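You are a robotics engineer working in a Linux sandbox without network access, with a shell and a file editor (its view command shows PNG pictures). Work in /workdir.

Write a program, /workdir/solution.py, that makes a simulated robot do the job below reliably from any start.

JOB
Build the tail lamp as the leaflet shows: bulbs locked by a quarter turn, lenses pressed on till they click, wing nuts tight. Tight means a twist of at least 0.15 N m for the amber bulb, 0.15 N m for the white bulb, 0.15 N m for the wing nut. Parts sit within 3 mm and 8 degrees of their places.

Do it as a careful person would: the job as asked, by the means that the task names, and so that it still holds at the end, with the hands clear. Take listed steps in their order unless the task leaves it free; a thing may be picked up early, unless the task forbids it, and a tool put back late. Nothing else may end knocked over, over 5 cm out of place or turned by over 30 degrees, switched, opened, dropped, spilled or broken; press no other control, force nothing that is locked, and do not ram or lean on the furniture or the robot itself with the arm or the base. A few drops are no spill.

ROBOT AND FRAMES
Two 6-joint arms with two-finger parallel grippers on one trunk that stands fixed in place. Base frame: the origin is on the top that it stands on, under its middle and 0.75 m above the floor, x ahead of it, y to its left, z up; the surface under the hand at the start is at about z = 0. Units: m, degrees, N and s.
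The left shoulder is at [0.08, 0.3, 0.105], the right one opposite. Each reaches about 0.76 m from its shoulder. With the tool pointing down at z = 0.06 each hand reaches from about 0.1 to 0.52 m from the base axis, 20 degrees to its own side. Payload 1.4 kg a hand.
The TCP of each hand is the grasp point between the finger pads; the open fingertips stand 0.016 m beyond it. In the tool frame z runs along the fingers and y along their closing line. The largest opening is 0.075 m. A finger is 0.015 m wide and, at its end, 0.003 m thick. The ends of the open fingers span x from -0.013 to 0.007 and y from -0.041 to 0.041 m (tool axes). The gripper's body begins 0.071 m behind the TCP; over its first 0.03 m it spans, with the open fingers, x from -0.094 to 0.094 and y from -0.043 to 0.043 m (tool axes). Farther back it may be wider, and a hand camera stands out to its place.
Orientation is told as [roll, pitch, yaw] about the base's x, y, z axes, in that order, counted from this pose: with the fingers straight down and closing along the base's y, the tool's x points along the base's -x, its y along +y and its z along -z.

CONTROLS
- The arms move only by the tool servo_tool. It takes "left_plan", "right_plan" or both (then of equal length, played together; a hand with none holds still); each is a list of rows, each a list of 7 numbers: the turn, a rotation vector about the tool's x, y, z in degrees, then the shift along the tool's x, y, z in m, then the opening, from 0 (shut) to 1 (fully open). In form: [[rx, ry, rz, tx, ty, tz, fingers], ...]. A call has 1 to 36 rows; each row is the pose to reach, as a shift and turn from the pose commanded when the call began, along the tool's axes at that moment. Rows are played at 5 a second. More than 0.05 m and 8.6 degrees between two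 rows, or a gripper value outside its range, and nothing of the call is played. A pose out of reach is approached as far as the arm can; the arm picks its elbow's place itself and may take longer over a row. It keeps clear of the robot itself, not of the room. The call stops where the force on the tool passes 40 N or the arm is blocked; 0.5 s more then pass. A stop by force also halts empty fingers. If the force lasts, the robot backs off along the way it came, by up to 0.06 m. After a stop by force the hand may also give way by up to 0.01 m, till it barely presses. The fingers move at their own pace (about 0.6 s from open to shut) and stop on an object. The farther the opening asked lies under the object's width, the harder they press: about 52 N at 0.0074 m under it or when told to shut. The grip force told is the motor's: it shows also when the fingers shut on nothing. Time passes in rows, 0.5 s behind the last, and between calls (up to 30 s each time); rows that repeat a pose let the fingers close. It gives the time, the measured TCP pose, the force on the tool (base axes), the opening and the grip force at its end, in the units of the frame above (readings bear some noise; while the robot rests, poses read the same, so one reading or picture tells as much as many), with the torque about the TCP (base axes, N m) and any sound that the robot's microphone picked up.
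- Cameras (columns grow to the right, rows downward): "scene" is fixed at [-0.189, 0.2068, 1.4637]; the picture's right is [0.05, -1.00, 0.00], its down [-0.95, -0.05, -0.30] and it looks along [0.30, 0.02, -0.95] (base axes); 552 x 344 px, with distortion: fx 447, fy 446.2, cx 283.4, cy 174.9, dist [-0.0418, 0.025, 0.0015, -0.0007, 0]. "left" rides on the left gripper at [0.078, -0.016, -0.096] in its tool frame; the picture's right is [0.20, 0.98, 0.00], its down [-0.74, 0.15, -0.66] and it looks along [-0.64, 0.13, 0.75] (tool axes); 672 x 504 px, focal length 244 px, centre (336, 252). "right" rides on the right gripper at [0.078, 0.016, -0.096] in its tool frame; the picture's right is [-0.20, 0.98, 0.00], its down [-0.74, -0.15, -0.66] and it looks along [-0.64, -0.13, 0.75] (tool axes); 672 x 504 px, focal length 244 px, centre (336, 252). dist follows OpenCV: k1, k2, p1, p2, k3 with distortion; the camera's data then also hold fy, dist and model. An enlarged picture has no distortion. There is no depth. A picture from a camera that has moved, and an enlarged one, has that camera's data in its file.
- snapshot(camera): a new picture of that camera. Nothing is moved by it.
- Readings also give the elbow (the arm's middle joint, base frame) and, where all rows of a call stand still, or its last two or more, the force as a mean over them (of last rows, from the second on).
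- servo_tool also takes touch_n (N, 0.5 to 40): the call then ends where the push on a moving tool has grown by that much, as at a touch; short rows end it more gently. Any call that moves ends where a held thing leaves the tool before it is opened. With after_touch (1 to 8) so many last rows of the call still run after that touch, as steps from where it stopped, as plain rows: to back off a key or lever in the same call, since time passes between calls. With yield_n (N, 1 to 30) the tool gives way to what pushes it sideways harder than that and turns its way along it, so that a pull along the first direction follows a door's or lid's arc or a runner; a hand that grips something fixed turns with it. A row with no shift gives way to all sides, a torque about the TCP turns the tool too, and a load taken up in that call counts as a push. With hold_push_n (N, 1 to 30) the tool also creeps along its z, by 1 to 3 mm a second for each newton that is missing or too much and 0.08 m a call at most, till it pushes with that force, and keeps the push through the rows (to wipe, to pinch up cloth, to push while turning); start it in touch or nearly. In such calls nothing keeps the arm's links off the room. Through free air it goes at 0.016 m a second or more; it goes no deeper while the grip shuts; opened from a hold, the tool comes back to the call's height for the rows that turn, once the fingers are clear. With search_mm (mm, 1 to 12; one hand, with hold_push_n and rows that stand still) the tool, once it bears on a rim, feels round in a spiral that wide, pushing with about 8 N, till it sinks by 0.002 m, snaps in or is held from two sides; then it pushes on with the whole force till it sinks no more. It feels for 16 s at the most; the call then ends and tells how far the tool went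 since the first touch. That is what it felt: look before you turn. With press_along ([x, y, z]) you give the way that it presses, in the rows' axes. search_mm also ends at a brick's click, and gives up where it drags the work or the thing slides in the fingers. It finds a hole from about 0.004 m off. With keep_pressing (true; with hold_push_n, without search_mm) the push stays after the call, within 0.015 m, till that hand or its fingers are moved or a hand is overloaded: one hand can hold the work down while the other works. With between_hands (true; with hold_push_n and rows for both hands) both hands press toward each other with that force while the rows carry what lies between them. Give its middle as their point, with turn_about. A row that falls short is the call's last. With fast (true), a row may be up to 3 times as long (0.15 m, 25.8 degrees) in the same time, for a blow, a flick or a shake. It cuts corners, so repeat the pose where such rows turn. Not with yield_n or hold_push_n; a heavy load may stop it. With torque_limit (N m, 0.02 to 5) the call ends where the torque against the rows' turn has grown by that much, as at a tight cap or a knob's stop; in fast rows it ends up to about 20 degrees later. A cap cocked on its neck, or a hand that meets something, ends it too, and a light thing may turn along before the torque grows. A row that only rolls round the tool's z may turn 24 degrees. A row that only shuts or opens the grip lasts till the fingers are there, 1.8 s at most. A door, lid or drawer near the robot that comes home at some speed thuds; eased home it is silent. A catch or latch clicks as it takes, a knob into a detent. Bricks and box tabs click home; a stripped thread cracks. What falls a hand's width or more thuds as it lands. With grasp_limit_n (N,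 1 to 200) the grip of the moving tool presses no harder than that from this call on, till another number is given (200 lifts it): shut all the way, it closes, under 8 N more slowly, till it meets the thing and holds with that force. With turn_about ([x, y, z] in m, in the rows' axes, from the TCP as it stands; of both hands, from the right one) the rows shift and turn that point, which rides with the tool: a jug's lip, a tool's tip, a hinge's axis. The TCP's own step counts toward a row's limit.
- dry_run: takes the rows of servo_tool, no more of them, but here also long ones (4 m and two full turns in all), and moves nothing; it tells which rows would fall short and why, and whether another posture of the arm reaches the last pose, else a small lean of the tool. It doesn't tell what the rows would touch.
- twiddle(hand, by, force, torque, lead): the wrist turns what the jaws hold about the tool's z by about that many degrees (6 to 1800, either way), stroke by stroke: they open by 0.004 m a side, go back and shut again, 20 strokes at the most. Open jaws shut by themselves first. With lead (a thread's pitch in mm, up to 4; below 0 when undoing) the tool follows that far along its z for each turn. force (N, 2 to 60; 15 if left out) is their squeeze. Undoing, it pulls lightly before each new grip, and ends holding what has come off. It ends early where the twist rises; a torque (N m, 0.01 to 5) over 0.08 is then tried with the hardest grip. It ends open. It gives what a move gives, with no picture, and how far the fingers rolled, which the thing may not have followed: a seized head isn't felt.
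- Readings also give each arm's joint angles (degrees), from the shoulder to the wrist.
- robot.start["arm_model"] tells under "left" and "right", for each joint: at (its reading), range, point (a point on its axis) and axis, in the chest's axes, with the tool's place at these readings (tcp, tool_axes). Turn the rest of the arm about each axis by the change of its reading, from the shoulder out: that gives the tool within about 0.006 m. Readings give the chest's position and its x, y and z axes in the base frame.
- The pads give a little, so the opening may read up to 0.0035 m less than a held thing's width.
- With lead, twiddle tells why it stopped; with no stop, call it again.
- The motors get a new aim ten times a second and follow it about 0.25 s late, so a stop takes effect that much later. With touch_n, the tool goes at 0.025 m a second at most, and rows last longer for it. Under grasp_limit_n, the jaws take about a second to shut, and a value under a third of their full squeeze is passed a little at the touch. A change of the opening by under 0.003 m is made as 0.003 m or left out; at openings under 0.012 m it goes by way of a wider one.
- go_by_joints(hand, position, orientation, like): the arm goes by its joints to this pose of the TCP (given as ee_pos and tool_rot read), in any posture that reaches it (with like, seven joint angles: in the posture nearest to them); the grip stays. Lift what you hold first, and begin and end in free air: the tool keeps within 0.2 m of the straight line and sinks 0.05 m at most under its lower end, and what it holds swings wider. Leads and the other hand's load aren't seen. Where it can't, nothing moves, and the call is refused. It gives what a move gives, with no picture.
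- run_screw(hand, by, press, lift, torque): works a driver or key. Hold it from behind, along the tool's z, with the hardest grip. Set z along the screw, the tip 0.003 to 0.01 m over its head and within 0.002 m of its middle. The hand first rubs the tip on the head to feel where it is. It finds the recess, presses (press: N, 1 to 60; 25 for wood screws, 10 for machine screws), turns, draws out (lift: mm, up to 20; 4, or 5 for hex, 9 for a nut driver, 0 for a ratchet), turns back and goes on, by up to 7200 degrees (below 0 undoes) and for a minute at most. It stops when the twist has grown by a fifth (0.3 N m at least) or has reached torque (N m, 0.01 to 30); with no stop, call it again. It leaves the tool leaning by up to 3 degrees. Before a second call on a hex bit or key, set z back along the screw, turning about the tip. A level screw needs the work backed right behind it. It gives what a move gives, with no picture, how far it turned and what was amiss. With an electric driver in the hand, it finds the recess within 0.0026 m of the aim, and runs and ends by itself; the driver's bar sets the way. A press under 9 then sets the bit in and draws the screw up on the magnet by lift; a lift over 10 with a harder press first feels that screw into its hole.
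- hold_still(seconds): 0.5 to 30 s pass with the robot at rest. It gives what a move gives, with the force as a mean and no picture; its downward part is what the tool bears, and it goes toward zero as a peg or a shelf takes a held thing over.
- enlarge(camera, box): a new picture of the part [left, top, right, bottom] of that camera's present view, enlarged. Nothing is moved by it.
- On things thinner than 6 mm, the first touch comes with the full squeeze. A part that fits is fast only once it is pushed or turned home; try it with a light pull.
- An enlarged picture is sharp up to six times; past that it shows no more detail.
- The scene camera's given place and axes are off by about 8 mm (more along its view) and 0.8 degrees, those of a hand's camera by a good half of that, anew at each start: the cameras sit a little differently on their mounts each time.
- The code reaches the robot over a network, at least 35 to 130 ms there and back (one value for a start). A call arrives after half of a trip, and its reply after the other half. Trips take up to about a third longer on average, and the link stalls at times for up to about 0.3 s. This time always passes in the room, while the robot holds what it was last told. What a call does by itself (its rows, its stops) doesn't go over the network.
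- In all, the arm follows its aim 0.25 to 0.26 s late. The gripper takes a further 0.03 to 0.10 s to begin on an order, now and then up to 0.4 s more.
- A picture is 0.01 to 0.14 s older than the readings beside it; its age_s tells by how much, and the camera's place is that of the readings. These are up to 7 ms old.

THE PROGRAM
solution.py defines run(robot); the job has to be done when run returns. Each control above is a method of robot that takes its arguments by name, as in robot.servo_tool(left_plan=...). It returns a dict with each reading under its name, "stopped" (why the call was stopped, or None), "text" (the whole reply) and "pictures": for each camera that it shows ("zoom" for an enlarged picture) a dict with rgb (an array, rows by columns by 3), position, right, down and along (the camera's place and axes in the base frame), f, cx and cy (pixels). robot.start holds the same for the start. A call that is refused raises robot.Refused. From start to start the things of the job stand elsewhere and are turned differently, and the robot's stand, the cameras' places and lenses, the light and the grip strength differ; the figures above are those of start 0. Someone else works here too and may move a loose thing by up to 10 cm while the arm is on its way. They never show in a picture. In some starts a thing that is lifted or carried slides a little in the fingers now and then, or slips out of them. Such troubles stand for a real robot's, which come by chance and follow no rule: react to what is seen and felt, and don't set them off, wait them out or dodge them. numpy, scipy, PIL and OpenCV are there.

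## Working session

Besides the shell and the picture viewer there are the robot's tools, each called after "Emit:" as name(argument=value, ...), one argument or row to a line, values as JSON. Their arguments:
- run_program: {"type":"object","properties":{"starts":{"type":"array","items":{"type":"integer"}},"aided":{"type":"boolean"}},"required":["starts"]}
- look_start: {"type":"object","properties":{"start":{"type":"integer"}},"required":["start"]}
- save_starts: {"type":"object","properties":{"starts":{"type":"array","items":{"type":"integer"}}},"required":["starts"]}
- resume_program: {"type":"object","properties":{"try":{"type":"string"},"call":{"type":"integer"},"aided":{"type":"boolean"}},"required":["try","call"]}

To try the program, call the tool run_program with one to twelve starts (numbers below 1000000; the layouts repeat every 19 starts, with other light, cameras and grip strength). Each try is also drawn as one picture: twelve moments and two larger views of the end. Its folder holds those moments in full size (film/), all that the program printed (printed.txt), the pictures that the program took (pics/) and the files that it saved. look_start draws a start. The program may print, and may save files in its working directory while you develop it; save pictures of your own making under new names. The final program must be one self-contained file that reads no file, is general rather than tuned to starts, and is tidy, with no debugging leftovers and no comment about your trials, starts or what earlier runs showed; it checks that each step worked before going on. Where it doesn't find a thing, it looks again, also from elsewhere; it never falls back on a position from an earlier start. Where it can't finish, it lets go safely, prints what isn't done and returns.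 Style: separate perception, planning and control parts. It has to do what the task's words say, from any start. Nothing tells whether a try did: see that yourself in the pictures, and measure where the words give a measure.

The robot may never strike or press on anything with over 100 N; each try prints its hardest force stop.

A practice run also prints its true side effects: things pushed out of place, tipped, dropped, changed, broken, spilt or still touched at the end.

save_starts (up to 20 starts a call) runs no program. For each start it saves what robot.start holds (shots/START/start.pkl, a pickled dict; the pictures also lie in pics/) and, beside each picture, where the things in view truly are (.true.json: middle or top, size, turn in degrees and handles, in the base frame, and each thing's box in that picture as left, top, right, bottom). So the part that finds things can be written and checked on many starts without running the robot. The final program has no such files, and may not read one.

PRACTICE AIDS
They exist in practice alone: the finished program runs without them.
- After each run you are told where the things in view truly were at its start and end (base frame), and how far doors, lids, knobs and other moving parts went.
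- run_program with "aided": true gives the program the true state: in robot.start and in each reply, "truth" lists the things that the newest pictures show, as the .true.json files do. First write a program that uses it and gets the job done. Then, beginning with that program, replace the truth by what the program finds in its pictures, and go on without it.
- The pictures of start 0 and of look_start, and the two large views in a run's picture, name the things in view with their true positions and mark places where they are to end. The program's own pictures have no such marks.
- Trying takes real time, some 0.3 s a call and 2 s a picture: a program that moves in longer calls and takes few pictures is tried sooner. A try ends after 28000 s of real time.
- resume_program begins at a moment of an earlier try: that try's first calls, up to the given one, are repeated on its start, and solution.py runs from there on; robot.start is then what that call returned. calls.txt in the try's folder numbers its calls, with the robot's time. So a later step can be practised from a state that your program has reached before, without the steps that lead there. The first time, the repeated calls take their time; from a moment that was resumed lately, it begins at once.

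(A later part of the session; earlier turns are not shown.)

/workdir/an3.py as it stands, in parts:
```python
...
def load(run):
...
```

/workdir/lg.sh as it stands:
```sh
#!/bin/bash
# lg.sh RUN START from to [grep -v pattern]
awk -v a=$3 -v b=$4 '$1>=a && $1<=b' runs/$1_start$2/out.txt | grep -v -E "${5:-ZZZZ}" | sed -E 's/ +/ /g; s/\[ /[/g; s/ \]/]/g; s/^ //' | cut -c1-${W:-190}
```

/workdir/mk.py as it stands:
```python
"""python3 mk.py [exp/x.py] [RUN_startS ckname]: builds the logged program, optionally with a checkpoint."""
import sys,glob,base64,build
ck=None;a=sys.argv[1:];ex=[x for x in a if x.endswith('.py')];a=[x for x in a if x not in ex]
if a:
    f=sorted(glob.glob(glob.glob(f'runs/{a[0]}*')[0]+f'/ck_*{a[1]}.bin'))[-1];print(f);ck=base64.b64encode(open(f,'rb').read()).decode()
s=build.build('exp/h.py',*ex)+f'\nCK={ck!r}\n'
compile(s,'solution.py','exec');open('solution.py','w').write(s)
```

```bash
cd /workdir && W=220 ./lg.sh 049 85 477 540 'fit|settle|sink|push|line_up|goes_in'; grep BIGSLACK runs/049_start85/out.txt
```

```text
477 0.0 CHECKPOINT seat7 rss 100
477 0.0 >> fill amber lens y0.062
477 0.0 next_move -> SHOVE amber lens[-263 -124 25] left [-0.87 -0.5 0.] q [-51. -24. 148. 57. -1. -52.]
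477 0.0 >> examine amber lens[-263 -124 25] left SHOVE amber lens[-263 -124 25] left [-0.87 -0.5 0.] q [-51. -24. 148. 57. -1. -52.]
480 728.0 review . . -> ()
481 728.0 next_move -> SHOVE amber lens[-264 -122 25] left [-0.87 -0.5 0.] q [-50. -24. 148. 57. -1. -51.]
481 728.0 >> perform SHOVE amber lens[-264 -122 25] left [-0.87 -0.5 0.] q [-50. -24. 148. 57. -1. -51.] amber lens y0.062
487 738.3 come_down left amber lens[-263 -123 25] [0. 180. 0. -213.7 -93.5 20.] 0 0.0707 -> None
487 738.3 ST come_down l tcp [-213.2 -94.2 20.3] w 0.0 slack [-0.2 0.4 0.3 -0. 0.1 -0.] F [1.2 0.8 1.] T [-0.05 0.01 -0.05]
491 748.5 shove SHOVE amber lens[-305 -147 25] left [-0.87 -0.5 0.] q [-50. -25. 148. 57. -1. -51.] -> None
491 748.5 ST shove l tcp [-262.7 -124.6 92.4] w 0.0 slack [0.2 -0.8 -1.2 0.7 -0.6 0.2] F [-1.8 -1.2 -3.5] T [-0.03 -0.14 0.07]
491 748.5 next_move -> HOP amber lens[-305 -147 25] left g2 final=True cost 0.7 to [-0. -0. -90. 0. 62. 40.] q [-128. -9. 136. 61. 12. 58.]
491 748.5 >> examine amber lens[-305 -147 25] left HOP amber lens[-305 -147 25] left g2 final=True cost 0.7 to [-0. -0. -90. 0. 62. 40.] q [-128. -9. 136. 61. 12. 58.]
494 757.2 review . . -> ()
495 757.2 next_move -> HOP amber lens[-307 -134 25] left g2 final=True cost 0.7 to [-0. -0. -90. 0. 62. 40.] q [-129. -8. 135. 62. 11. 49.]
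495 757.2 >> perform HOP amber lens[-307 -134 25] left g2 final=True cost 0.7 to [-0. -0. -90. 0. 62. 40.] q [-129. -8. 135. 62. 11. 49.] amber lens y0.062
500 764.1 come_down left amber lens[-306 -133 25] [178.4 -0.8 23.5 -306. -134. 42.4] 0.075 -> None
500 764.1 ST come_down l tcp [-304.6 -133.4 41.9] w 74.4 slack [0.3 0.3 0.2 0. 0.4 -0.3] F [-0.2 1.2 -0.1] T [0. -0.02 0.03]
501 766.0 close_on left amber lens[-306 -133 25] . 45 -> None
501 766.0 ST close_on l tcp [-304.7 -133.3 41.9] w 55.1 slack [0.4 0.2 0.2 -0. 0.3 -0.2] F [0.8 0.7 1.7] T [0.03 0.04 -0.01]
524 793.1 << servo_tool heard: snap
524 793.1 press_till_snap left . -> None
527 797.9 >> fasten amber lens[0 62 60] amber lens y0.062
529 797.9 inspect left amber lens[0 62 60] 0.0015 -> [0.7 0.3 -90. 0.2 62.1 35.9]
529 797.9 CHECKPOINT seat8 rss 144
529 797.9 >> fill red lens y0.0
529 797.9 next_move -> HOP red lens[-23 -386 25] left g1 final=True cost 0.7 to [-0. -0. -90. 0. 0. 40.] q [-58. 43. 65. 58. -3. 6.]
529 797.9 >> examine red lens[-23 -386 25] left HOP red lens[-23 -386 25] left g1 final=True cost 0.7 to [-0. -0. -90. 0. 0. 40.] q [-58. 43. 65. 58. -3. 6.]
532 803.7 review . . -> ()
533 803.7 next_move -> HOP red lens[-22 -388 25] left g1 final=True cost 0.7 to [-0. -0. -90. 0. 0. 40.] q [-59. 43. 65. 58. -2. 6.]
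533 803.7 >> perform HOP red lens[-22 -388 25] left g1 final=True cost 0.7 to [-0. -0. -90. 0. 0. 40.] q [-59. 43. 65. 58. -2. 6.] red lens y0.0
539 815.3 come_down left red lens[-23 -388 25] [91.4 139.8 -12. -23.7 -385.1 41.3] 0.075 -> None
539 815.3 ST come_down l tcp [-23.6 -385.4 41.] w 75.1 slack [0.3 0.3 0.3 -0.1 0.2 0.3] F [0.1 0.4 0.8] T [-0.02 -0.04 0.04]
540 817.1 close_on left red lens[-23 -388 25] . 45 -> None
540 817.1 ST close_on l tcp [-23.4 -385.2 40.9] w 55.1 slack [0.3 0.3 0.3 -0.1 0.1 0.3] F [0. 0.5 1.6] T [-0.03 0.02 0.03]
```

View /workdir/runs/049_start85/film.png

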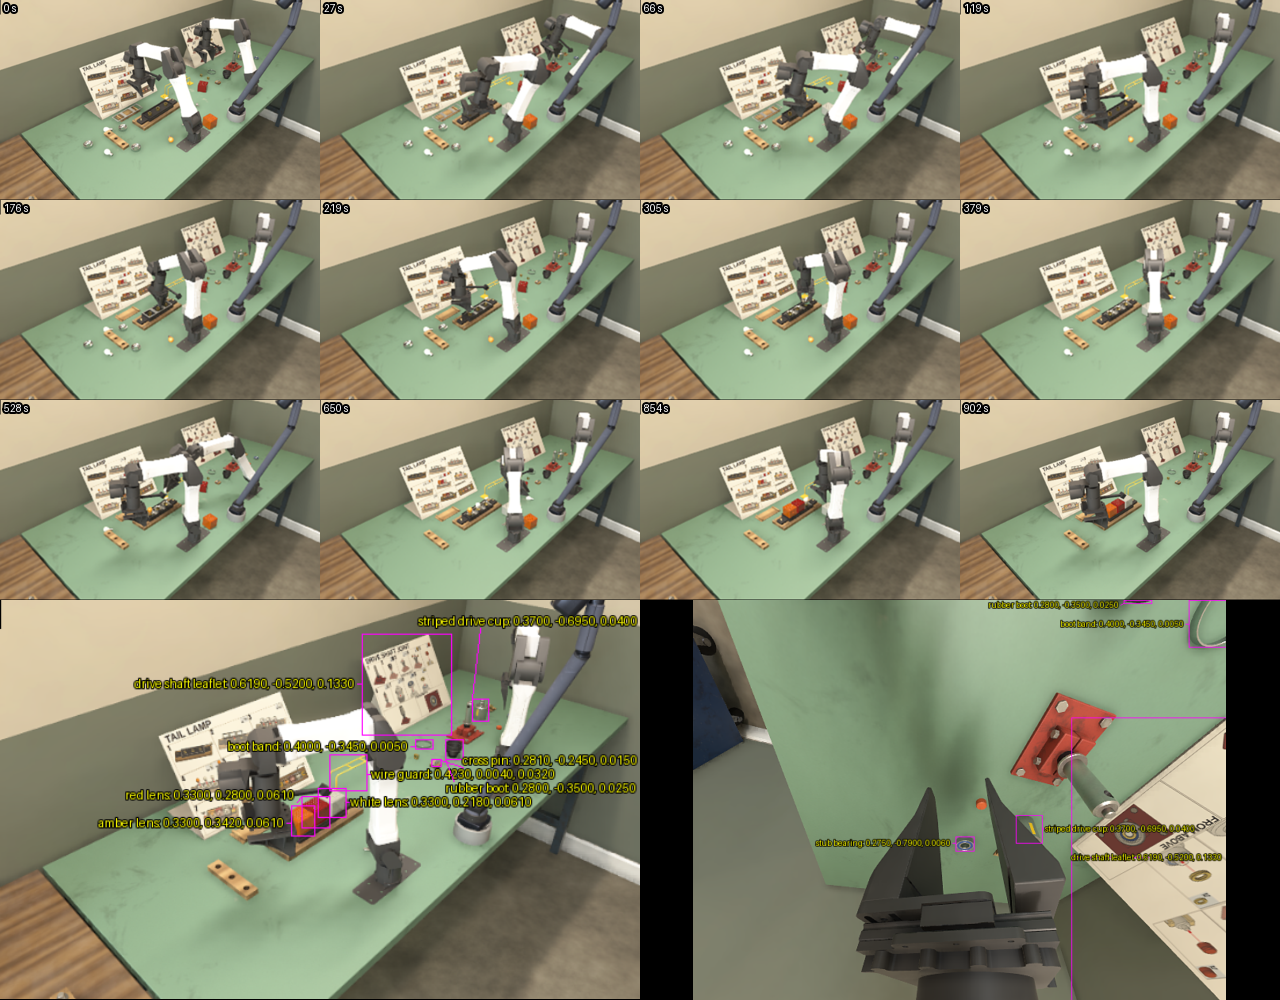

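Emit:
look_start(
  start=94,
)

```text
clock: 0.0
left_ee_pos: [0.2978, 0.3733, 0.1831]
left_tool_rot: [10.0, -28.3, -2.3]
left_ft_force: [0.6, -0.2, 0.4]
left_torque: [0.0, 0.01, -0.03]
left_width: 0.0749
left_grasp_force: 0.1
left_joint angles: [-13.1, -21.8, 0.0, 111.3, 60.7, 92.5, -13.5]
left_elbow: [-0.016, 0.2822, 0.3501]
right_ee_pos: [0.3991, -0.2932, 0.1119]
right_tool_rot: [0.8, 0.4, -0.3]
right_ft_force: [0.3, -0.1, -0.7]
right_torque: [0.01, 0.0, -0.02]
right_width: 0.0749
right_grasp_force: 0.0
right_joint angles: [0.6, 25.2, 0.0, 76.6, 78.5, 89.2, 0.9]
right_elbow: [0.1932, -0.2989, 0.344]
chest position: [-0.0002, 0.0, 0.105]
chest axes: [[1.0, 0.0, 0.0], [0.0, 1.0, 0.0], [0.0, 0.0, 1.0]]
pictures: runs/050_start94/pics/000_scene.png, runs/050_start94/pics/000_right.png, runs/050_start94/pics/000_left.png
```

```bash
cd /workdir && ls -d runs/*start56* shots/* | tr '\n' ' '; cat ck.py of.py
```

```text
"""load a checkpoint offline: cal,bench,arms,planner=load_ck(run,start,seat)"""
from of import *
import zlib,io,glob
ALLK={k.name:k for k in STOCK+[LAMP]}
def load_ck(run,s,seat):
    g={}
    for k in ALLK.values():
        g['k'+k.name]=k
        for i,gr in enumerate(k.grasps): g[f'g{k.name}{i}']=gr
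    for c in(Calibration,Arm,Bench,Thing,Load,Block,Solid,Grasp,Patch): g['c'+c.__name__]=c
    g['robot']=None
    class Up(pickle.Unpickler):
        def persistent_load(s,k): return g[k]
    f=glob.glob(f'/workdir/runs/{run}_start{s}/ck_*_seat{seat}.bin')[0]
    d=Up(io.BytesIO(zlib.decompress(open(f,'rb').read()))).load();cl=[]
    for n,v in d['bench']['clutter']:
        c=g['c'+n].__new__(g['c'+n]);c.__dict__.update({a:(np.float64(x) if a=='aside' else x) for a,x in v.items()});cl.append(c)
    d['bench']['clutter']=cl
    cal=Calibration(FEET);cal.__dict__.update(d['cal']);bench=Bench();bench.__dict__.update(d['bench']);arms={}
    for h in SIDES:
        a=Arm.__new__(Arm);a.__dict__.update(d['arms'][h]);a.calibration=cal;arms[h]=a
    return cal,bench,arms,Planner(bench,cal,arms)
def things(cal,bench):
    for t in bench.things: print(f'{t.kind.name:12s}',np.round(t.middle*1e3),'base',np.round(apply(inv(cal.base),t.middle)*1e3),'yaw',round(yaw_of(t.pose)/DEG),'F'*t.fitted)
if __name__=='__main__':
    ims=[]
    for a in sys.argv[2:]:
        s,seat=a.split(':');cal,bench,arms,pl=load_ck(sys.argv[1],s,seat);things(cal,bench);ims.append(plot(cal,bench,.002))
    grid(ims,2)
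"""offline job from a recorded survey"""
from sv import *
class NoRobot: start=None
def blank_arm(cal,side,reading,aim=None,width=.075):
    a=Arm.__new__(Arm);a.side,a.calibration,a.reading,a.aim,a.width,a.opening,a.load,a.correction=side,cal,reading,reading if aim is None else aim,width,width,None,np.eye(4);return a
def offline(s):
    d=survey(s);cal=Calibration(FEET);cal.fingertips=d['tips'];cal.solve();bench=Bench();eyes=Eyes(None,bench,cal);scout=Scout(bench,cal,eyes)
    shots=[Shot(blank_arm(cal,v['side'],v['reading'],v['aim'],v['width']),blank_arm(cal,SIDES[1-SIDES.index(v['side'])],v['other']),mkview(cal,v)) for v in d['views']]
    return d,cal,bench,scout,shots
KN={k.name:k for k in STOCK+[LAMP]}
def save_layout(s,cal,bench): pickle.dump(dict(cal=cal.__dict__,things=[(t.kind.name,t.pose) for t in bench.things],top=bench.top,clutter=[(type(c).__name__,c.__dict__) for c in bench.clutter]),open(f'/workdir/tmp/lay{s}.pkl','wb'))
def load_layout(s):
    d=pickle.load(open(f'/workdir/tmp/lay{s}.pkl','rb'));cal=Calibration(FEET);cal.__dict__.update(d['cal']);bench=Bench();bench.things+=[Thing(KN[n],T) for n,T in d['things'][1:]];bench.top=d['top']
    for n,v in d['clutter']:
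        c=globals()[n].__new__(globals()[n]);c.__dict__.update(v);bench.clutter.append(c)
    arms={k:blank_arm(cal,k,perch(0,.17,.195,15*DEG)) for k in SIDES};return cal,bench,arms
def plot(cal,bench,c=.003,extra=()):
    xs,ys=np.arange(.45,-.42,-c),np.arange(.62,-.8,-c);im=np.full((len(xs),len(ys),3),235,np.uint8)
    def lay(blocks,z,col):
        P=np.stack(np.broadcast_arrays(xs[:,None],ys[None],z),-1)
        if blocks: im[np.min([b.distance(P) for b in blocks],0)<.0015]=col
    for z,col in((.01,(190,190,255)),(.04,(130,130,255)),(.1,(70,70,200)),(.5,(0,0,90))): lay(bench.clutter,z,col)
    lay(cal.fixed_blocks(),.005,(0,0,0))
    for t in bench.things:
        for so in t.kind.looks(t.pose):
            if so.radius:
                p=apply(t.pose,so.points);cv2.fillConvexPoly(im,np.round(cv2.convexHull(np.c_[(.62-p[:,1])/c,(.45-p[:,0])/c].astype(np.float32))).astype(np.int32),[int(v*.85) for v in list(COLOURS.values())[so.material]])
    for p in extra: cv2.circle(im,(int((.62-p[1])/c),int((.45-p[0])/c)),2,(255,0,255),-1)
    return im
```

```bash
cd /workdir && python3 - <<'EOF'
import cv2,numpy as np,json
a=cv2.imread('runs/050_start94/pics/000_scene.png');print(a.shape)
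cv2.imwrite('tmp/a.png',cv2.resize(a,None,fx=2,fy=2,interpolation=cv2.INTER_CUBIC))
for f in('scene','left','right'):
    for t in json.load(open(f'shots/56/pics/000_{f}.true.json')) if 0 else []: print(t)
import glob;print(glob.glob('shots/56/**/*',recursive=True))
EOF
ls runs/046_start56 | grep -v jpg; head -c 1500 runs/046_start56/printed.txt; W=200 ./lg.sh 046 56 0 2000 'fit|ST|settle|sink|push|line_up|goes_in' | head -70
```

```text
(344, 552, 3)
['shots/56/start.pkl', 'shots/56/pics', 'shots/56/pics/000_scene.png', 'shots/56/pics/000_left.json', 'shots/56/pics/000_left.png', 'shots/56/pics/000_scene.json', 'shots/56/pics/000_scene.true.json', 'shots/56/pics/000_right.true.json', 'shots/56/pics/000_right.png', 'shots/56/pics/000_left.true.json', 'shots/56/pics/000_right.json']
calls.txt
film
film.png
out.txt
pics
printed.txt
rec.pkl
solution.py
DONE
62 75.0 find_housing . -> True
62 75.0 look_for leaflet . . -> leaflet[276 4 132]
62 75.0 look_for guard . . -> guard[118 -138 32]
62 75.0 look_for bulb holder . . -> bulb holder[-2 297 8]
62 75.0 look_for seal rest . . -> seal rest[125 115 6]
62 75.0 look_for seal . . -> seal[125 114 14]
62 75.0 look_for amber lens . . -> amber lens[-132 -283 25]
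62 75.0 look_for red lens . . -> red lens[82 -342 25]
62 75.0 look_for white lens . . -> white lens[10 -240 25]
62 75.0 look_for reflector . . -> reflector[-73 -204 7]
62 75.0 look_for reflector . . -> reflector[-136 70 7]
62 75.0 look_for reflector . . -> reflector[-76 177 7]
62 75.0 look_for amber bulb . . -> None
62 75.0 look_for white bulb . . -> white bulb[6 333 11]
62 75.0 look_for white bulb . . -> white bulb[127 270 11]
62 75.0 look_for wing nut . . -> wing nut[-204 -36 7]
62 75.0 look_for wing nut . . -> wing nut[-105 -112 7]
86 155.6 >> examine wing nut[-204 -36 7] left SHOVE wing nut[-204 -36 7] left [42. -42. 0.] q [-75. 53. 61. 41. -16. -63.]
92 175.9 review . . -> ()
93 175.9 >> perform SHOVE wing nut[-204 -39 7] left [42. -42. 0.] q [-74. 53. 59. 41. -16. -63.] wing nut y0.126
97 190.3 << servo_tool left hand out of reach, approached as far as the arm can: row 19 (row 19: the arm would meet the other arm; short by 0.009 m and 3.0 degrees)
97 190.3 !! come_down the arm could not follow
97 190.3 !! shove the arm could not follow
97 190.3 !! perform the arm could not follow
97 190.3 >> recover wing nut y0.126
104 199.7 back_off left -> None
104 199.7 >> examine wing nut[-204 -39 7] left SHOVE wing nut[-204 -39 7] left [42. -42. 0.] q [-74. 53. 59. 41. -16. -63.]
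109 210.2 review . . -> ()
110 210.2 >> perform SHOVE wing nut[-205 -39 7] left [42. -42. 0.] q [-75. 53. 59. 41. -16. -63.] wing nut y0.126
121 233.3 come_down left wing nut[-205 -39 7] [-80.4 -139.3 37.3 -214.6 -18.3 17.9] 0 -> None
124 241.1 shove SHOVE wing nut[-171 -73 7] left [42. -42. 0.] q [-74. 53. 59. 41. -16. -63.] -> None
124 241.1 >> examine wing nut[-171 -73 7] right HOP wing nut[-171 -73 7] right g17 final=False cost 9.5 to [0. 127. 127. -191. -76. 6.] q [-1. 6. 132. 62. 6. 17.]
131 264.0 review . . -> ()
145 304.0 >> perform HOP wing nut[-187 -70 7] right g15 final=False cost 9.1 to [81. -47. -47. -85. 122. 6.] q [-4. -22. 148. 55. 0. 46.] wing nut y0.126
155 332.3 come_down right wing nut[-190 -66 7] [131.5 122.9 0. -186.7 -65.9 17.] 0.043 -> None
156 334.1 close_on right wing nut[-190 -66 7] . 25 -> None
165 351.0 put_down right [80.9 -46.7 -46.7 -85.4 122.3 6.5] -> None
165 351.0 >> examine wing nut[-95 118 6] left HOP wing nut[-95 118 6] left g16 final=False cost 8.2 to [-30. -110. 110. 10. 225. 6.] q [-80. 22. 104. 37. -10. 24.]
172 377.0 review . . -> ()
173 377.0 >> perform HOP wing nut[-95 112 6] left g16 final=False cost 8.2 to [-30. -110. 110. 10. 226. 6.] q [-79. 23. 102. 38. -11. 27.] wing nut y0.126
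180 390.6 come_down left wing nut[-93 112 6] [167.7 41.5 -29.6 -96.7 111.1 18.2] 0.043 -> None
181 392.8 close_on left wing nut[-93 112 6] . 25 -> None
189 406.7 put_down left [-29.6 -110.4 110.4 9.9 225.6 6.5] -> None
189 406.7 >> examine wing nut[8 220 7] right HOP wing nut[8 220 7] right g11 final=False cost 9.0 to [8. 29. 148. -191. -66. 2.] q [76. 9. 122. 22. 14. -25.]
195 425.0 review . . -> ()
196 425.0 >> perform HOP wing nut[12 220 7] right g11 final=False cost 9.0 to [8. 29. 148. -191. -67. 2.] q [76. 10. 120. 22. 14. -25.] wing nut y0.126
202 438.3 come_down right wing nut[12 222 7] [-76.6 132.2 20.5 8.2 213.5 18.1] 0.043 -> None
203 440.1 close_on right wing nut[12 222 7] . 25 -> None
213 463.1 put_down right [7.7 28.7 147.6 -190.7 -67.2 2.5] -> None
213 463.1 >> examine wing nut[-193 -67 9] right SHOVE wing nut[-193 -67 9] right [-30. -52. 0.] q [31. -24. 148. 56. 0. -43.]
216 474.4 review . . -> ()
217 474.4 >> perform SHOVE wing nut[-190 -70 9] right [-42. -42. 0.] q [30. -22. 147. 55. 0. -45.] wing nut y0.126
222 486.5 come_down right wing nut[-189 -70 9] [46.6 -173.9 -0. -177.3 -57.1 20.] 0 -> None
225 494.6 shove SHOVE wing nut[-223 -104 9] right [-42. -42. 0.] q [30. -22. 147. 55. 0. -45.] -> None
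225 494.6 >> examine wing nut[-223 -104 9] right SHOVE wing nut[-223 -104 9] right [42. 42. 0.] q [-34. -20. 146. 55. -0. 42.]
228 505.6 review . . -> ()
229 505.6 >> perform SHOVE wing nut[-230 -104 9] right [-52. -30. 0.] q [-14. -8. 140. 63. -7. 62.] wing nut y0.126
234 517.1 come_down right wing nut[-229 -103 9] [-144.3 -83.3 11. -209.2 -96.4 19.5] 0 -> None
237 524.9 shove SHOVE wing nut[-270 -127 9] right [-52. -30. 0.] q [-14. -8. 140. 63. -7. 62.] -> None
237 524.9 >> examine wing nut[-270 -127 9] right SHOVE wing nut[-270 -127 9] right [52. -30. 0.] q [-60. -25. 148. 57. -1. 45.]
239 531.2 review . . -> (wing nut[-270 -127 9])
240 531.2 >> search wing nut[-270 -127 9]
248 553.1 look_for wing nut (. .) . -> wing nut[-247 -106 9]
248 553.1 search -> True
248 553.1 >> examine wing nut[-105 -112 7] right HOP wing nut[-105 -112 7] right g11 final=False cost 8.5 to [8. 29. 148. -120. -24. 2.] q [17. -27. 152. 27. -9. 17.]
254 571.6 review . . -> ()
255 571.6 >> perform HOP wing nut[-105 -112 7] right g13 final=False cost 7.9 to [81. -47. -47. 13. 222. 6.] q [13. -12. 140. 38. -3. 13.] wing nut y0.126
261 583.3 come_down right wing nut[-105 -112 7] [63.4 153.3 -8.4 -108.8 -107.9 18.] 0.043 -> None
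262 585.2 close_on right wing nut[-105 -112 7] . 25 -> None
270 600.4 put_down right [80.9 -46.7 -46.7 12.7 221.5 6.5] -> None
```

View /workdir/tmp/a.png

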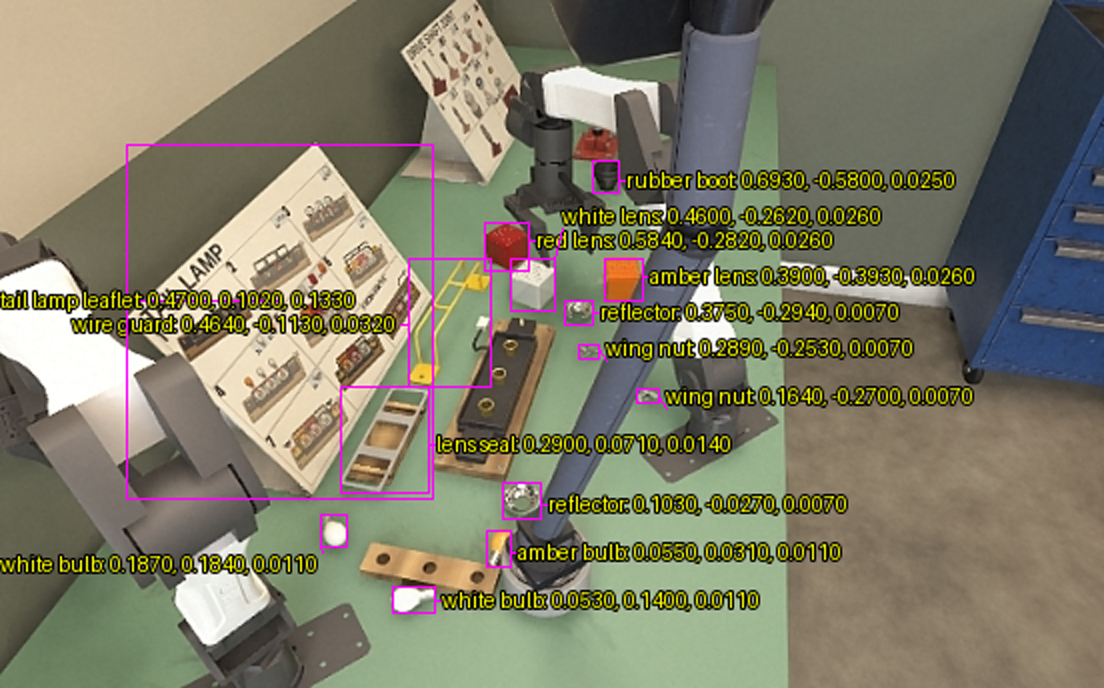

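```bash
cd /workdir && python3 mk.py
```

```text
(no output)
```

Emit:
run_program(
  starts=[89,91,92,93,95,96,97,98,99,100],
)

```text
start 89: the program ran to its end; ended at 2088 s after 1246 calls; force stops 0; side effects: none; picture: runs/051_start89/film.png
truly, at the start (base frame, m): lens seal middle [0.455, -0.005, 0.014], turned -90.0 degrees; reflector middle [0.227, 0.035, 0.007], turned -147.0 degrees; reflector middle [0.505, 0.234, 0.007], turned 65.0 degrees; reflector middle [0.19, -0.06, 0.007], turned -78.0 degrees; wire guard middle [0.412, -0.271, 0.032], turned -101.0 degrees; amber bulb middle [0.338, 0.297, 0.011], turned 37.0 degrees; white bulb middle [0.336, 0.214, 0.011], turned 165.0 degrees; white bulb middle [0.438, 0.142, 0.011], turned -56.0 degrees; amber lens middle [0.275, -0.445, 0.026], turned -48.0 degrees; red lens middle [0.454, -0.471, 0.026], turned -54.0 degrees; white lens middle [0.217, -0.338, 0.026], turned 89.0 degrees; wing nut middle [0.101, -0.152, 0.007], turned -105.0 degrees; tail lamp leaflet middle [0.61, -0.131, 0.133], turned -92.0 degrees; slider block middle [0.42, -0.645, 0.009], turned -90.0 degrees
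truly, at the end (base frame, m): wire guard middle [0.33, -0.119, 0.064], turned -90.0 degrees; amber lens middle [0.33, -0.058, 0.061], turned 0.0 degrees; red lens middle [0.33, -0.12, 0.061], turned 90.0 degrees; white lens middle [0.33, -0.182, 0.061], turned -90.0 degrees; wing nut middle [0.33, 0.006, 0.044], turned 105.0 degrees; wing nut middle [0.33, -0.246, 0.044], turned -117.0 degrees; slider block middle [0.36, -0.645, 0.009], turned -90.0 degrees; rubber boot middle [0.28, -0.75, 0.025], turned -90.0 degrees; pressure plate middle [0.265, 0.745, 0.01], turned -90.0 degrees; slider block middle [0.42, -0.645, 0.009], turned -90.0 degrees; boot band middle [0.4, -0.745, 0.005], turned -90.0 degrees
BUILT

start 91: the program ran to its end; ended at 2232 s after 1312 calls; force stops 0; side effects: none; picture: runs/051_start91/film.png
truly, at the start (base frame, m): lens seal middle [0.455, 0.195, 0.014], turned -90.0 degrees; reflector middle [0.452, 0.335, 0.007], turned -126.0 degrees; reflector middle [0.128, 0.043, 0.007], turned -119.0 degrees; reflector middle [0.208, 0.145, 0.007], turned -7.0 degrees; wire guard middle [0.432, -0.105, 0.032], turned -94.0 degrees; amber bulb middle [0.286, 0.46, 0.011], turned 123.0 degrees; white bulb middle [0.342, 0.406, 0.011], turned 46.0 degrees; white bulb middle [0.412, 0.483, 0.011], turned 104.0 degrees; amber lens middle [0.155, -0.246, 0.026], turned 81.0 degrees; red lens middle [0.266, -0.242, 0.026], turned 73.0 degrees; white lens middle [0.227, -0.145, 0.026], turned -103.0 degrees; wing nut middle [0.239, -0.014, 0.007], turned 33.0 degrees; wing nut middle [0.175, -0.037, 0.007], turned 24.0 degrees; slider block middle [0.42, -0.445, 0.009], turned -90.0 degrees; slider block middle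 [0.36, -0.445, 0.009], turned -90.0 degrees; cross pin middle [0.281, -0.445, 0.015], turned -90.0 degrees
truly, at the end (base frame, m): lens seal middle [0.329, 0.08, 0.034], turned -90.0 degrees; wire guard middle [0.33, 0.08, 0.064], turned -90.0 degrees; amber lens middle [0.33, 0.142, 0.061], turned 90.0 degrees; red lens middle [0.33, 0.08, 0.061], turned 180.0 degrees; white lens middle [0.33, 0.018, 0.061], turned -90.0 degrees; wing nut middle [0.33, -0.046, 0.044], turned -82.0 degrees; wing nut middle [0.33, 0.206, 0.044], turned -132.0 degrees; rubber boot middle [0.28, -0.55, 0.025], turned -90.0 degrees; cross pin middle [0.281, -0.445, 0.015], turned -90.0 degrees; slider block middle [0.36, -0.445, 0.009], turned -90.0 degrees; boot band middle [0.4, -0.545, 0.005], turned -90.0 degrees; slider block middle [0.42, -0.445, 0.009], turned -90.0 degrees
BUILT

start 92: the program ran to its end; ended at 1997 s after 1228 calls; force stops 0; side effects: none; picture: runs/051_start92/film.png
truly, at the start (base frame, m): lens seal middle [0.455, -0.005, 0.014], turned -90.0 degrees; reflector middle [0.326, 0.099, 0.007], turned -63.0 degrees; reflector middle [0.219, -0.048, 0.007], turned -99.0 degrees; reflector middle [0.146, -0.012, 0.007], turned 31.0 degrees; wire guard middle [0.464, -0.269, 0.032], turned -91.0 degrees; amber bulb middle [0.262, 0.221, 0.011], turned 96.0 degrees; white bulb middle [0.431, 0.292, 0.011], turned 30.0 degrees; white bulb middle [0.522, 0.195, 0.011], turned 18.0 degrees; amber lens middle [0.217, -0.477, 0.026], turned -94.0 degrees; red lens middle [0.387, -0.345, 0.026], turned -69.0 degrees; white lens middle [0.202, -0.322, 0.026], turned 1.0 degrees; wing nut middle [0.245, -0.265, 0.007], turned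 178.0 degrees; wing nut middle [0.231, -0.14, 0.007], turned 124.0 degrees; tail lamp leaflet middle [0.603, -0.168, 0.133], turned -90.0 degrees; slider block middle [0.42, -0.645, 0.009], turned -90.0 degrees; cross pin middle [0.281, -0.645, 0.015], turned -90.0 degrees
truly, at the end (base frame, m): wire guard middle [0.33, -0.12, 0.064], turned -90.0 degrees; amber lens middle [0.33, -0.058, 0.061], turned -90.0 degrees; red lens middle [0.33, -0.12, 0.061], turned 0.0 degrees; white lens middle [0.33, -0.182, 0.061], turned 0.0 degrees; wing nut middle [0.33, 0.006, 0.044], turned -131.0 degrees; wing nut middle [0.33, -0.246, 0.044], turned -95.0 degrees; cross pin middle [0.281, -0.645, 0.015], turned -90.0 degrees; slider block middle [0.36, -0.645, 0.009], turned -90.0 degrees; pressure plate middle [0.265, 0.745, 0.01], turned -90.0 degrees; rubber boot middle [0.28, -0.75, 0.025], turned -90.0 degrees; slider block middle [0.42, -0.645, 0.009], turned -90.0 degrees; boot band middle [0.4, -0.745, 0.005], turned -90.0 degrees
BUILT

start 93: the program ran to its end; ended at 1860 s after 1179 calls; force stops 0; side effects: none; picture: runs/051_start93/film.png
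truly, at the start (base frame, m): lens seal middle [0.455, 0.095, 0.014], turned -90.0 degrees; reflector middle [0.127, -0.094, 0.007], turned -162.0 degrees; reflector middle [0.479, 0.256, 0.007], turned -113.0 degrees; reflector middle [0.141, -0.012, 0.007], turned 15.0 degrees; wire guard middle [0.435, -0.196, 0.032], turned -86.0 degrees; amber bulb middle [0.243, 0.372, 0.011], turned 152.0 degrees; white bulb middle [0.322, 0.373, 0.011], turned 46.0 degrees; white bulb middle [0.398, 0.233, 0.011], turned -179.0 degrees; amber lens middle [0.305, -0.319, 0.026], turned -134.0 degrees; red lens middle [0.317, -0.466, 0.026], turned -62.0 degrees; white lens middle [0.194, -0.177, 0.026], turned -82.0 degrees; wing nut middle [0.254, -0.049, 0.009], turned -77.0 degrees; wing nut middle [0.209, -0.054, 0.007], turned 27.0 degrees; slider block middle [0.42, -0.545, 0.009], turned -90.0 degrees; slider block middle [0.36, -0.545, 0.009], turned -90.0 degrees; cross pin middle [0.281, -0.545, 0.015], turned -90.0 degrees
truly, at the end (base frame, m): lens seal middle [0.329, -0.02, 0.034], turned -90.0 degrees; wire guard middle [0.329, -0.02, 0.064], turned -90.0 degrees; amber lens middle [0.33, 0.042, 0.061], turned 0.0 degrees; red lens middle [0.33, -0.02, 0.061], turned 90.0 degrees; white lens middle [0.33, -0.082, 0.061], turned -90.0 degrees; wing nut middle [0.33, 0.106, 0.044], turned 44.0 degrees; wing nut middle [0.33, -0.146, 0.044], turned -85.0 degrees; cross pin middle [0.281, -0.545, 0.015], turned -90.0 degrees; rubber boot middle [0.28, -0.65, 0.025], turned -90.0 degrees; slider block middle [0.36, -0.545, 0.009], turned -90.0 degrees; slider block middle [0.42, -0.545, 0.009], turned -90.0 degrees; boot band middle [0.4, -0.645, 0.005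], turned -90.0 degrees; pressure plate middle [0.265, 0.845, 0.01], turned -90.0 degrees
BUILT

start 95: the program ran to its end; ended at 1946 s after 1169 calls; force stops 0; side effects: none; picture: runs/051_start95/film.png
truly, at the start (base frame, m): lens seal middle [0.455, 0.395, 0.014], turned -90.0 degrees; reflector middle [0.351, 0.49, 0.007], turned -100.0 degrees; reflector middle [0.21, 0.266, 0.007], turned 179.0 degrees; wire guard middle [0.451, 0.079, 0.032], turned -80.0 degrees; amber bulb middle [0.094, 0.636, 0.011], turned 148.0 degrees; white bulb middle [0.311, 0.694, 0.011], turned 123.0 degrees; white bulb middle [0.43, 0.61, 0.011], turned 125.0 degrees; amber lens middle [0.164, 0.014, 0.026], turned 111.0 degrees; red lens middle [0.268, -0.103, 0.026], turned -57.0 degrees; white lens middle [0.278, 0.065, 0.026], turned -52.0 degrees; wing nut middle [0.231, 0.211, 0.007], turned -154.0 degrees; wing nut middle [0.149, 0.177, 0.007], turned -26.0 degrees; slider block middle [0.42, -0.245, 0.009], turned -90.0 degrees; boot band middle [0.4, -0.345, 0.005], turned -90.0 degrees; slider block middle [0.36, -0.245, 0.009], turned -90.0 degrees; rubber boot middle [0.28, -0.35, 0.025], turned -90.0 degrees
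truly, at the end (base frame, m): lens seal middle [0.33, 0.28, 0.034], turned -90.0 degrees; wire guard middle [0.33, 0.28, 0.064], turned -90.0 degrees; amber lens middle [0.33, 0.342, 0.061], turned -180.0 degrees; red lens middle [0.33, 0.28, 0.061], turned -90.0 degrees; white lens middle [0.33, 0.218, 0.061], turned -90.0 degrees; wing nut middle [0.33, 0.154, 0.044], turned 25.0 degrees; rubber boot middle [0.28, -0.35, 0.025], turned -90.0 degrees; striped drive cup middle [0.37, -0.695, 0.04], turned -90.0 degrees; boot band middle [0.4, -0.345, 0.005], turned -90.0 degrees; cross pin middle [0.281, -0.245, 0.015], turned -90.0 degrees; stub bearing middle [0.275, -0.79, 0.006], turned -90.0 degrees; slider block middle [0.36, -0.245, 0.009], turned -90.0 degrees; slider block middle [0.42, -0.245, 0.009], turned -90.0 degrees; drive shaft leaflet middle [0.619, -0.52, 0.133], turned -90.0 degrees
BUILT

start 96: the program ran to its end; ended at 2051 s after 1286 calls; force stops 0; side effects: none; picture: runs/051_start96/film.png
truly, at the start (base frame, m): lens seal middle [0.455, 0.095, 0.014], turned -90.0 degrees; reflector middle [0.107, -0.056, 0.007], turned -63.0 degrees; reflector middle [0.322, 0.381, 0.007], turned -118.0 degrees; reflector middle [0.207, 0.032, 0.007], turned 110.0 degrees; wire guard middle [0.421, -0.21, 0.032], turned -101.0 degrees; amber bulb middle [0.274, 0.275, 0.027], turned -90.0 degrees; white bulb middle [0.494, 0.259, 0.011], turned 89.0 degrees; amber lens middle [0.162, -0.299, 0.026], turned 66.0 degrees; red lens middle [0.433, -0.43, 0.026], turned 43.0 degrees; white lens middle [0.314, -0.313, 0.026], turned 123.0 degrees; wing nut middle [0.219, -0.086, 0.007], turned -176.0 degrees; wing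 nut middle [0.067, -0.141, 0.007], turned -7.0 degrees; slider block middle [0.42, -0.545, 0.009], turned -90.0 degrees; slider block middle [0.36, -0.545, 0.009], turned -90.0 degrees; tail lamp leaflet middle [0.599, -0.089, 0.133], turned -90.0 degrees; boot band middle [0.4, -0.645, 0.005], turned -90.0 degrees
truly, at the end (base frame, m): lens seal middle [0.329, -0.02, 0.034], turned -90.0 degrees; wire guard middle [0.33, -0.019, 0.064], turned -90.0 degrees; amber lens middle [0.33, 0.042, 0.061], turned 180.0 degrees; red lens middle [0.33, -0.02, 0.061], turned 180.0 degrees; white lens middle [0.33, -0.082, 0.061], turned -180.0 degrees; wing nut middle [0.33, 0.106, 0.044], turned -135.0 degrees; wing nut middle [0.33, -0.146, 0.044], turned 43.0 degrees; cross pin middle [0.281, -0.545, 0.015], turned -90.0 degrees; rubber boot middle [0.28, -0.65, 0.025], turned -90.0 degrees; slider block middle [0.36, -0.545, 0.009], turned -90.0 degrees; slider block middle [0.42, -0.545, 0.009], turned -90.0 degrees; boot band middle [0.4, -0.645, 0.005], turned -90.0 degrees; pressure plate middle [0.265, 0.845, 0.01], turned -90.0 degrees
BUILT

start 97: the program ran to its end; ended at 1902 s after 1208 calls; force stops 0; side effects: none; picture: runs/051_start97/film.png
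truly, at the start (base frame, m): lens seal middle [0.455, 0.095, 0.014], turned -90.0 degrees; reflector middle [0.472, 0.294, 0.007], turned -152.0 degrees; reflector middle [0.219, 0.032, 0.007], turned -160.0 degrees; reflector middle [0.382, 0.165, 0.007], turned 124.0 degrees; wire guard middle [0.344, -0.043, 0.032], turned 176.0 degrees; amber bulb middle [0.174, 0.108, 0.011], turned -84.0 degrees; white bulb middle [0.336, 0.311, 0.011], turned 62.0 degrees; white bulb middle [0.295, 0.225, 0.011], turned 157.0 degrees; amber lens middle [0.177, -0.285, 0.026], turned 30.0 degrees; red lens middle [0.414, -0.324, 0.026], turned 3.0 degrees; white lens middle [0.301, -0.213, 0.026], turned 164.0 degrees; wing nut middle [0.203, -0.115, 0.007], turned -90.0 degrees; wing nut middle [0.153, -0.144, 0.007], turned 166.0 degrees; slider block middle [0.42, -0.545, 0.009], turned -90.0 degrees; slider block middle [0.36, -0.545, 0.009], turned -90.0 degrees; tail lamp leaflet middle [0.61, -0.009, 0.133], turned -88.0 degrees
truly, at the end (base frame, m): wire guard middle [0.33, -0.019, 0.064], turned 90.0 degrees; amber lens middle [0.33, 0.042, 0.061], turned 90.0 degrees; red lens middle [0.33, -0.02, 0.061], turned 90.0 degrees; white lens middle [0.33, -0.082, 0.061], turned -90.0 degrees; wing nut middle [0.33, -0.146, 0.044], turned -89.0 degrees; wing nut middle [0.33, 0.106, 0.044], turned -130.0 degrees; cross pin middle [0.281, -0.545, 0.015], turned -90.0 degrees; rubber boot middle [0.28, -0.65, 0.025], turned -90.0 degrees; slider block middle [0.36, -0.545, 0.009], turned -90.0 degrees; slider block middle [0.42, -0.545, 0.009], turned -90.0 degrees; boot band middle [0.4, -0.645, 0.005], turned -90.0 degrees; pressure plate middle [0.265, 0.845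, 0.01], turned -90.0 degrees
BUILT

start 98: the program ran to its end; ended at 1925 s after 1279 calls; force stops 0; side effects: none; picture: runs/051_start98/film.png
truly, at the start (base frame, m): lens seal middle [0.455, 0.195, 0.014], turned -90.0 degrees; reflector middle [0.219, 0.283, 0.007], turned -137.0 degrees; reflector middle [0.386, 0.279, 0.007], turned 99.0 degrees; reflector middle [0.129, 0.121, 0.007], turned 43.0 degrees; wire guard middle [0.451, -0.15, 0.032], turned -106.0 degrees; amber bulb middle [0.252, 0.2, 0.011], turned -54.0 degrees; white bulb middle [0.387, 0.466, 0.011], turned 152.0 degrees; white bulb middle [0.549, 0.4, 0.011], turned 8.0 degrees; amber lens middle [0.144, -0.147, 0.026], turned 53.0 degrees; red lens middle [0.304, -0.352, 0.026], turned -9.0 degrees; white lens middle [0.255, -0.115, 0.026], turned -152.0 degrees; wing nut middle [0.209, 0.096, 0.007], turned 154.0 degrees; wing nut middle [0.126, -0.029, 0.007], turned 169.0 degrees; slider block middle [0.42, -0.445, 0.009], turned -90.0 degrees; slider block middle [0.36, -0.445, 0.009], turned -90.0 degrees; cross pin middle [0.281, -0.445, 0.015], turned -90.0 degrees
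truly, at the end (base frame, m): wire guard middle [0.33, 0.08, 0.064], turned 90.0 degrees; amber lens middle [0.33, 0.142, 0.061], turned 90.0 degrees; red lens middle [0.33, 0.08, 0.061], turned 90.0 degrees; white lens middle [0.33, 0.018, 0.061], turned -90.0 degrees; wing nut middle [0.33, -0.046, 0.044], turned 29.0 degrees; rubber boot middle [0.28, -0.55, 0.025], turned -90.0 degrees; cross pin middle [0.281, -0.445, 0.015], turned -90.0 degrees; slider block middle [0.36, -0.445, 0.009], turned -90.0 degrees; boot band middle [0.4, -0.545, 0.005], turned -90.0 degrees; slider block middle [0.42, -0.445, 0.009], turned -90.0 degrees
BUILT

start 99: the program ran to its end; ended at 1897 s after 1213 calls; force stops 0; side effects: none; picture: runs/051_start99/film.png
truly, at the start (base frame, m): lens seal middle [0.455, 0.195, 0.014], turned -90.0 degrees; reflector middle [0.376, 0.28, 0.007], turned 146.0 degrees; reflector middle [0.111, 0.023, 0.007], turned 127.0 degrees; reflector middle [0.169, 0.102, 0.007], turned 70.0 degrees; wire guard middle [0.445, -0.063, 0.032], turned -96.0 degrees; amber bulb middle [0.193, 0.227, 0.011], turned 152.0 degrees; white bulb middle [0.33, 0.375, 0.027], turned -90.0 degrees; white bulb middle [0.441, 0.396, 0.011], turned 93.0 degrees; amber lens middle [0.231, -0.156, 0.026], turned 92.0 degrees; red lens middle [0.44, -0.288, 0.026], turned -5.0 degrees; white lens middle [0.342, -0.177, 0.026], turned -115.0 degrees; wing nut middle [0.226, -0.054, 0.007], turned -28.0 degrees; wing nut middle [0.153, -0.153, 0.007], turned -46.0 degrees; slider block middle [0.42, -0.445, 0.009], turned -90.0 degrees; slider block middle [0.36, -0.445, 0.009], turned -90.0 degrees; cross pin middle [0.281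, -0.445, 0.015], turned -90.0 degrees
truly, at the end (base frame, m): wire guard middle [0.33, 0.08, 0.064], turned -90.0 degrees; amber lens middle [0.33, 0.142, 0.061], turned -180.0 degrees; red lens middle [0.33, 0.08, 0.061], turned 90.0 degrees; white lens middle [0.33, 0.018, 0.061], turned -90.0 degrees; wing nut middle [0.33, -0.046, 0.044], turned 31.0 degrees; rubber boot middle [0.28, -0.55, 0.025], turned -90.0 degrees; cross pin middle [0.281, -0.445, 0.015], turned -90.0 degrees; slider block middle [0.36, -0.445, 0.009], turned -90.0 degrees; boot band middle [0.4, -0.545, 0.005], turned -90.0 degrees; slider block middle [0.42, -0.445, 0.009], turned -90.0 degrees
BUILT

start 100: the program ran to its end; ended at 1890 s after 1224 calls; force stops 0; side effects: none; picture: runs/051_start100/film.png
truly, at the start (base frame, m): lens seal middle [0.454, 0.209, 0.014], turned -91.0 degrees; reflector middle [0.165, 0.123, 0.007], turned 87.0 degrees; reflector middle [0.321, 0.507, 0.007], turned 5.0 degrees; reflector middle [0.242, 0.158, 0.007], turned 99.0 degrees; wire guard middle [0.499, -0.256, 0.032], turned -96.0 degrees; amber bulb middle [0.201, 0.439, 0.011], turned 83.0 degrees; white bulb middle [0.331, 0.327, 0.011], turned -69.0 degrees; white bulb middle [0.412, 0.445, 0.011], turned -20.0 degrees; amber lens middle [0.106, -0.08, 0.026], turned 150.0 degrees; red lens middle [0.267, -0.345, 0.026], turned -17.0 degrees; white lens middle [0.335, -0.126, 0.026], turned -98.0 degrees; wing nut middle [0.238, 0.017, 0.007], turned 139.0 degrees; wing nut middle [0.184, 0.039, 0.007], turned -133.0 degrees; slider block middle [0.42, -0.445, 0.009], turned -90.0 degrees; slider block middle [0.36, -0.445, 0.009], turned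 -90.0 degrees; cross pin middle [0.281, -0.445, 0.015], turned -90.0 degrees
truly, at the end (base frame, m): wire guard middle [0.33, 0.079, 0.064], turned 90.0 degrees; amber lens middle [0.33, 0.142, 0.061], turned -90.0 degrees; red lens middle [0.33, 0.08, 0.061], turned 0.0 degrees; white lens middle [0.33, 0.018, 0.061], turned 0.0 degrees; wing nut middle [0.33, -0.046, 0.044], turned 29.0 degrees; rubber boot middle [0.28, -0.55, 0.025], turned -90.0 degrees; cross pin middle [0.281, -0.445, 0.015], turned -90.0 degrees; slider block middle [0.36, -0.445, 0.009], turned -90.0 degrees; boot band middle [0.4, -0.545, 0.005], turned -90.0 degrees; slider block middle [0.42, -0.445, 0.009], turned -90.0 degrees
BUILT
```

```bash
cd /workdir && cp -r src src_051 && python3 sm.py 051 | cut -c1-260; grep -c BIGSLACK runs/051_*/out.txt; grep -h BIGSLACK runs/051_*/out.txt | cut -c1-200 | head; for s in 95 98 99 100; do grep -E "inspect .*wing" runs/051_start$s/out.txt | cut -c1-120; done
```

```text
89(L13) [11@661] 689:come_down:the wing nut is not where it was 703<<servo_tool stopped in row 9 (left hand): the held thing left the tool; the commanded pose is now the measur 703:put_down:stopped in row 9 (left hand): the held thing left the tool;  709search
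91(L15) [6@414] 418shove [7@515] 534shove 552shove 588shove END 1312 2232.0s rss363 real2424
92(L16) [0@85] 96:come_down:the fingers did not get down beside the seal [8@565] 568search red lens[ 58 END 1228 1996.7s rss343 real2202
93(L17) [2@175] 182search white lens[- END 1179 1859.9s rss355 real2124
95(L0) [12@852] 1123<<servo_tool stopped in row 4 (right hand): the held thing left the tool; the commanded pose is now the measu 1138:close_on:the fingers closed to 17 mm on the wing nut END 1169 1945.7s rss378 real2153
96(L1) [7@466] 466shove 483shove 502shove [9@600] 643peck [12@1009] 1016shove 1029search wing nut[-23 END 1286 2051.4s rss353 real2260
97(L2) [9@605] 632peck 649peck END 1208 1902.4s rss350 real2162
98(L3) [1@132] 138:come_down:the reflector is not where it was [2@168] 171search reflector[-2 [12@884] 972peck 989peck 1010peck 1030peck 1053peck 1074peck END 1279 1924.8s rss362 real2196
99(L4) END 1213 1896.7s rss361 real2129
100(L5) END 1224 1890.4s rss361 real2128
runs/051_start100/out.txt:1
runs/051_start89/out.txt:0
runs/051_start91/out.txt:4
runs/051_start92/out.txt:0
runs/051_start93/out.txt:2
runs/051_start95/out.txt:2
runs/051_start96/out.txt:3
runs/051_start97/out.txt:1
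runs/051_start98/out.txt:0
runs/051_start99/out.txt:1
 419  591.4   ST BIGSLACK r tcp [  0.9 -62.2  95.6] w 40.0 slack [-0.1 -0.1 -0.3  1.  -0.2  2.5] F [-5.7 -5.4 -3.9] T [ 0.09 -0.02 -0.09]
 330  504.1   ST BIGSLACK l tcp [-0.2 62.1 93. ] w 39.6 slack [ 0.  -0.8 -1.6  0.9 -0.   2.8] F [-1.  0. -4.] T [ 0.01 -0.08 -0.08]
 412  649.5   ST BIGSLACK l tcp [-1.9 -0.1 90.8] w 40.0 slack [-0.1 -1.4 -0.7 -0.2 -0.2  2.5] F [-1.2  1.9 -2.8] T [-0.03 -0.06 -0.06]
 513  819.4   ST BIGSLACK r tcp [ -0.2 -67.2  83.1] w 39.5 slack [-0.1  0.  -2.9  2.3 -0.2  2.3] F [-0.6 -1.4 -3.1] T [ 0.04 -0.08 -0.09]
1032 1715.7   ST BIGSLACK l tcp [ -3.8 129.4  74.4] w 20.5 slack [ 0.  -1.6 -0.8  0.1 -0.6  2.9] F [-0.7  1.1 -3.7] T [ 0.   -0.1  -0.02]
 331  485.3   ST BIGSLACK l tcp [-4.4 65.3 86.9] w 39.6 slack [-0.  -0.9 -2.4  1.4 -0.1  2.7] F [ 0.2  0.2 -3.9] T [-0.03 -0.11 -0.05]
 486  725.7   ST BIGSLACK r tcp [ -1.4 -65.6  89.2] w 40.0 slack [-0.1 -0.5 -2.6  1.4 -0.   2.2] F [-0.2 -0.1 -3.9] T [ 0.08 -0.01 -0.06]
 308  447.7   ST BIGSLACK l tcp [-1.  61.2 93.7] w 40.3 slack [-0.1 -0.8 -1.9  0.9 -0.2  2.6] F [ 0.2 -0.9 -3.8] T [ 0.02 -0.05 -0.03]
 321  467.0   ST BIGSLACK l tcp [ 0.2 61.6 95.4] w 39.9 slack [-0.1 -0.6 -2.   0.9 -0.1  3.1] F [ 0.2  0.  -2.9] T [ 0.03 -0.06  0.01]
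 335  480.8   ST BIGSLACK l tcp [-2.9 62.4 88.8] w 39.8 slack [ 0.1 -1.1 -1.4  0.8 -0.1  2.6] F [-1.3  1.3 -3.2] T [-0.07 -0.07 -0.07]
 852 1331.5    inspect left wing nut[  0 126  44] 0.0015 -> [  0.    0.   42.8  -0.  126.1  35.7]
1146 1911.0    inspect left wing nut[   0 -126   44] 0.003 -> [  -0.    -0.  -154.5    0.5 -125.7   35.2]
1160 1930.9    inspect left wing nut[   0 -126   44] 0.0015 -> [   0.     0.    24.3    0.2 -126.    35.6]
 884 1339.4    inspect left wing nut[  0 126  44] 0.0015 -> [  0.    0.   34.    0.2 126.1  35.6]
1269 1908.9    inspect right wing nut[   0 -126   44] 0.0015 -> [   0.     0.    28.1    0.5 -125.6   35.7]
 911 1374.1    inspect left wing nut[  0 126  44] 0.0015 -> [  0.    0.   42.    0.1 126.1  35.6]
1203 1881.1    inspect right wing nut[   0 -126   44] 0.0015 -> [  -0.    -0.  -148.8    0.4 -125.9   35.5]
 919 1371.2    inspect left wing nut[  0 126  44] 0.0015 -> [  -0.    -0.  -135.7    0.1  126.    35.8]
1214 1873.0    inspect left wing nut[   0 -126   44] 0.0015 -> [  -0.    -0.  -151.9    0.3 -126.4   35.6]
```

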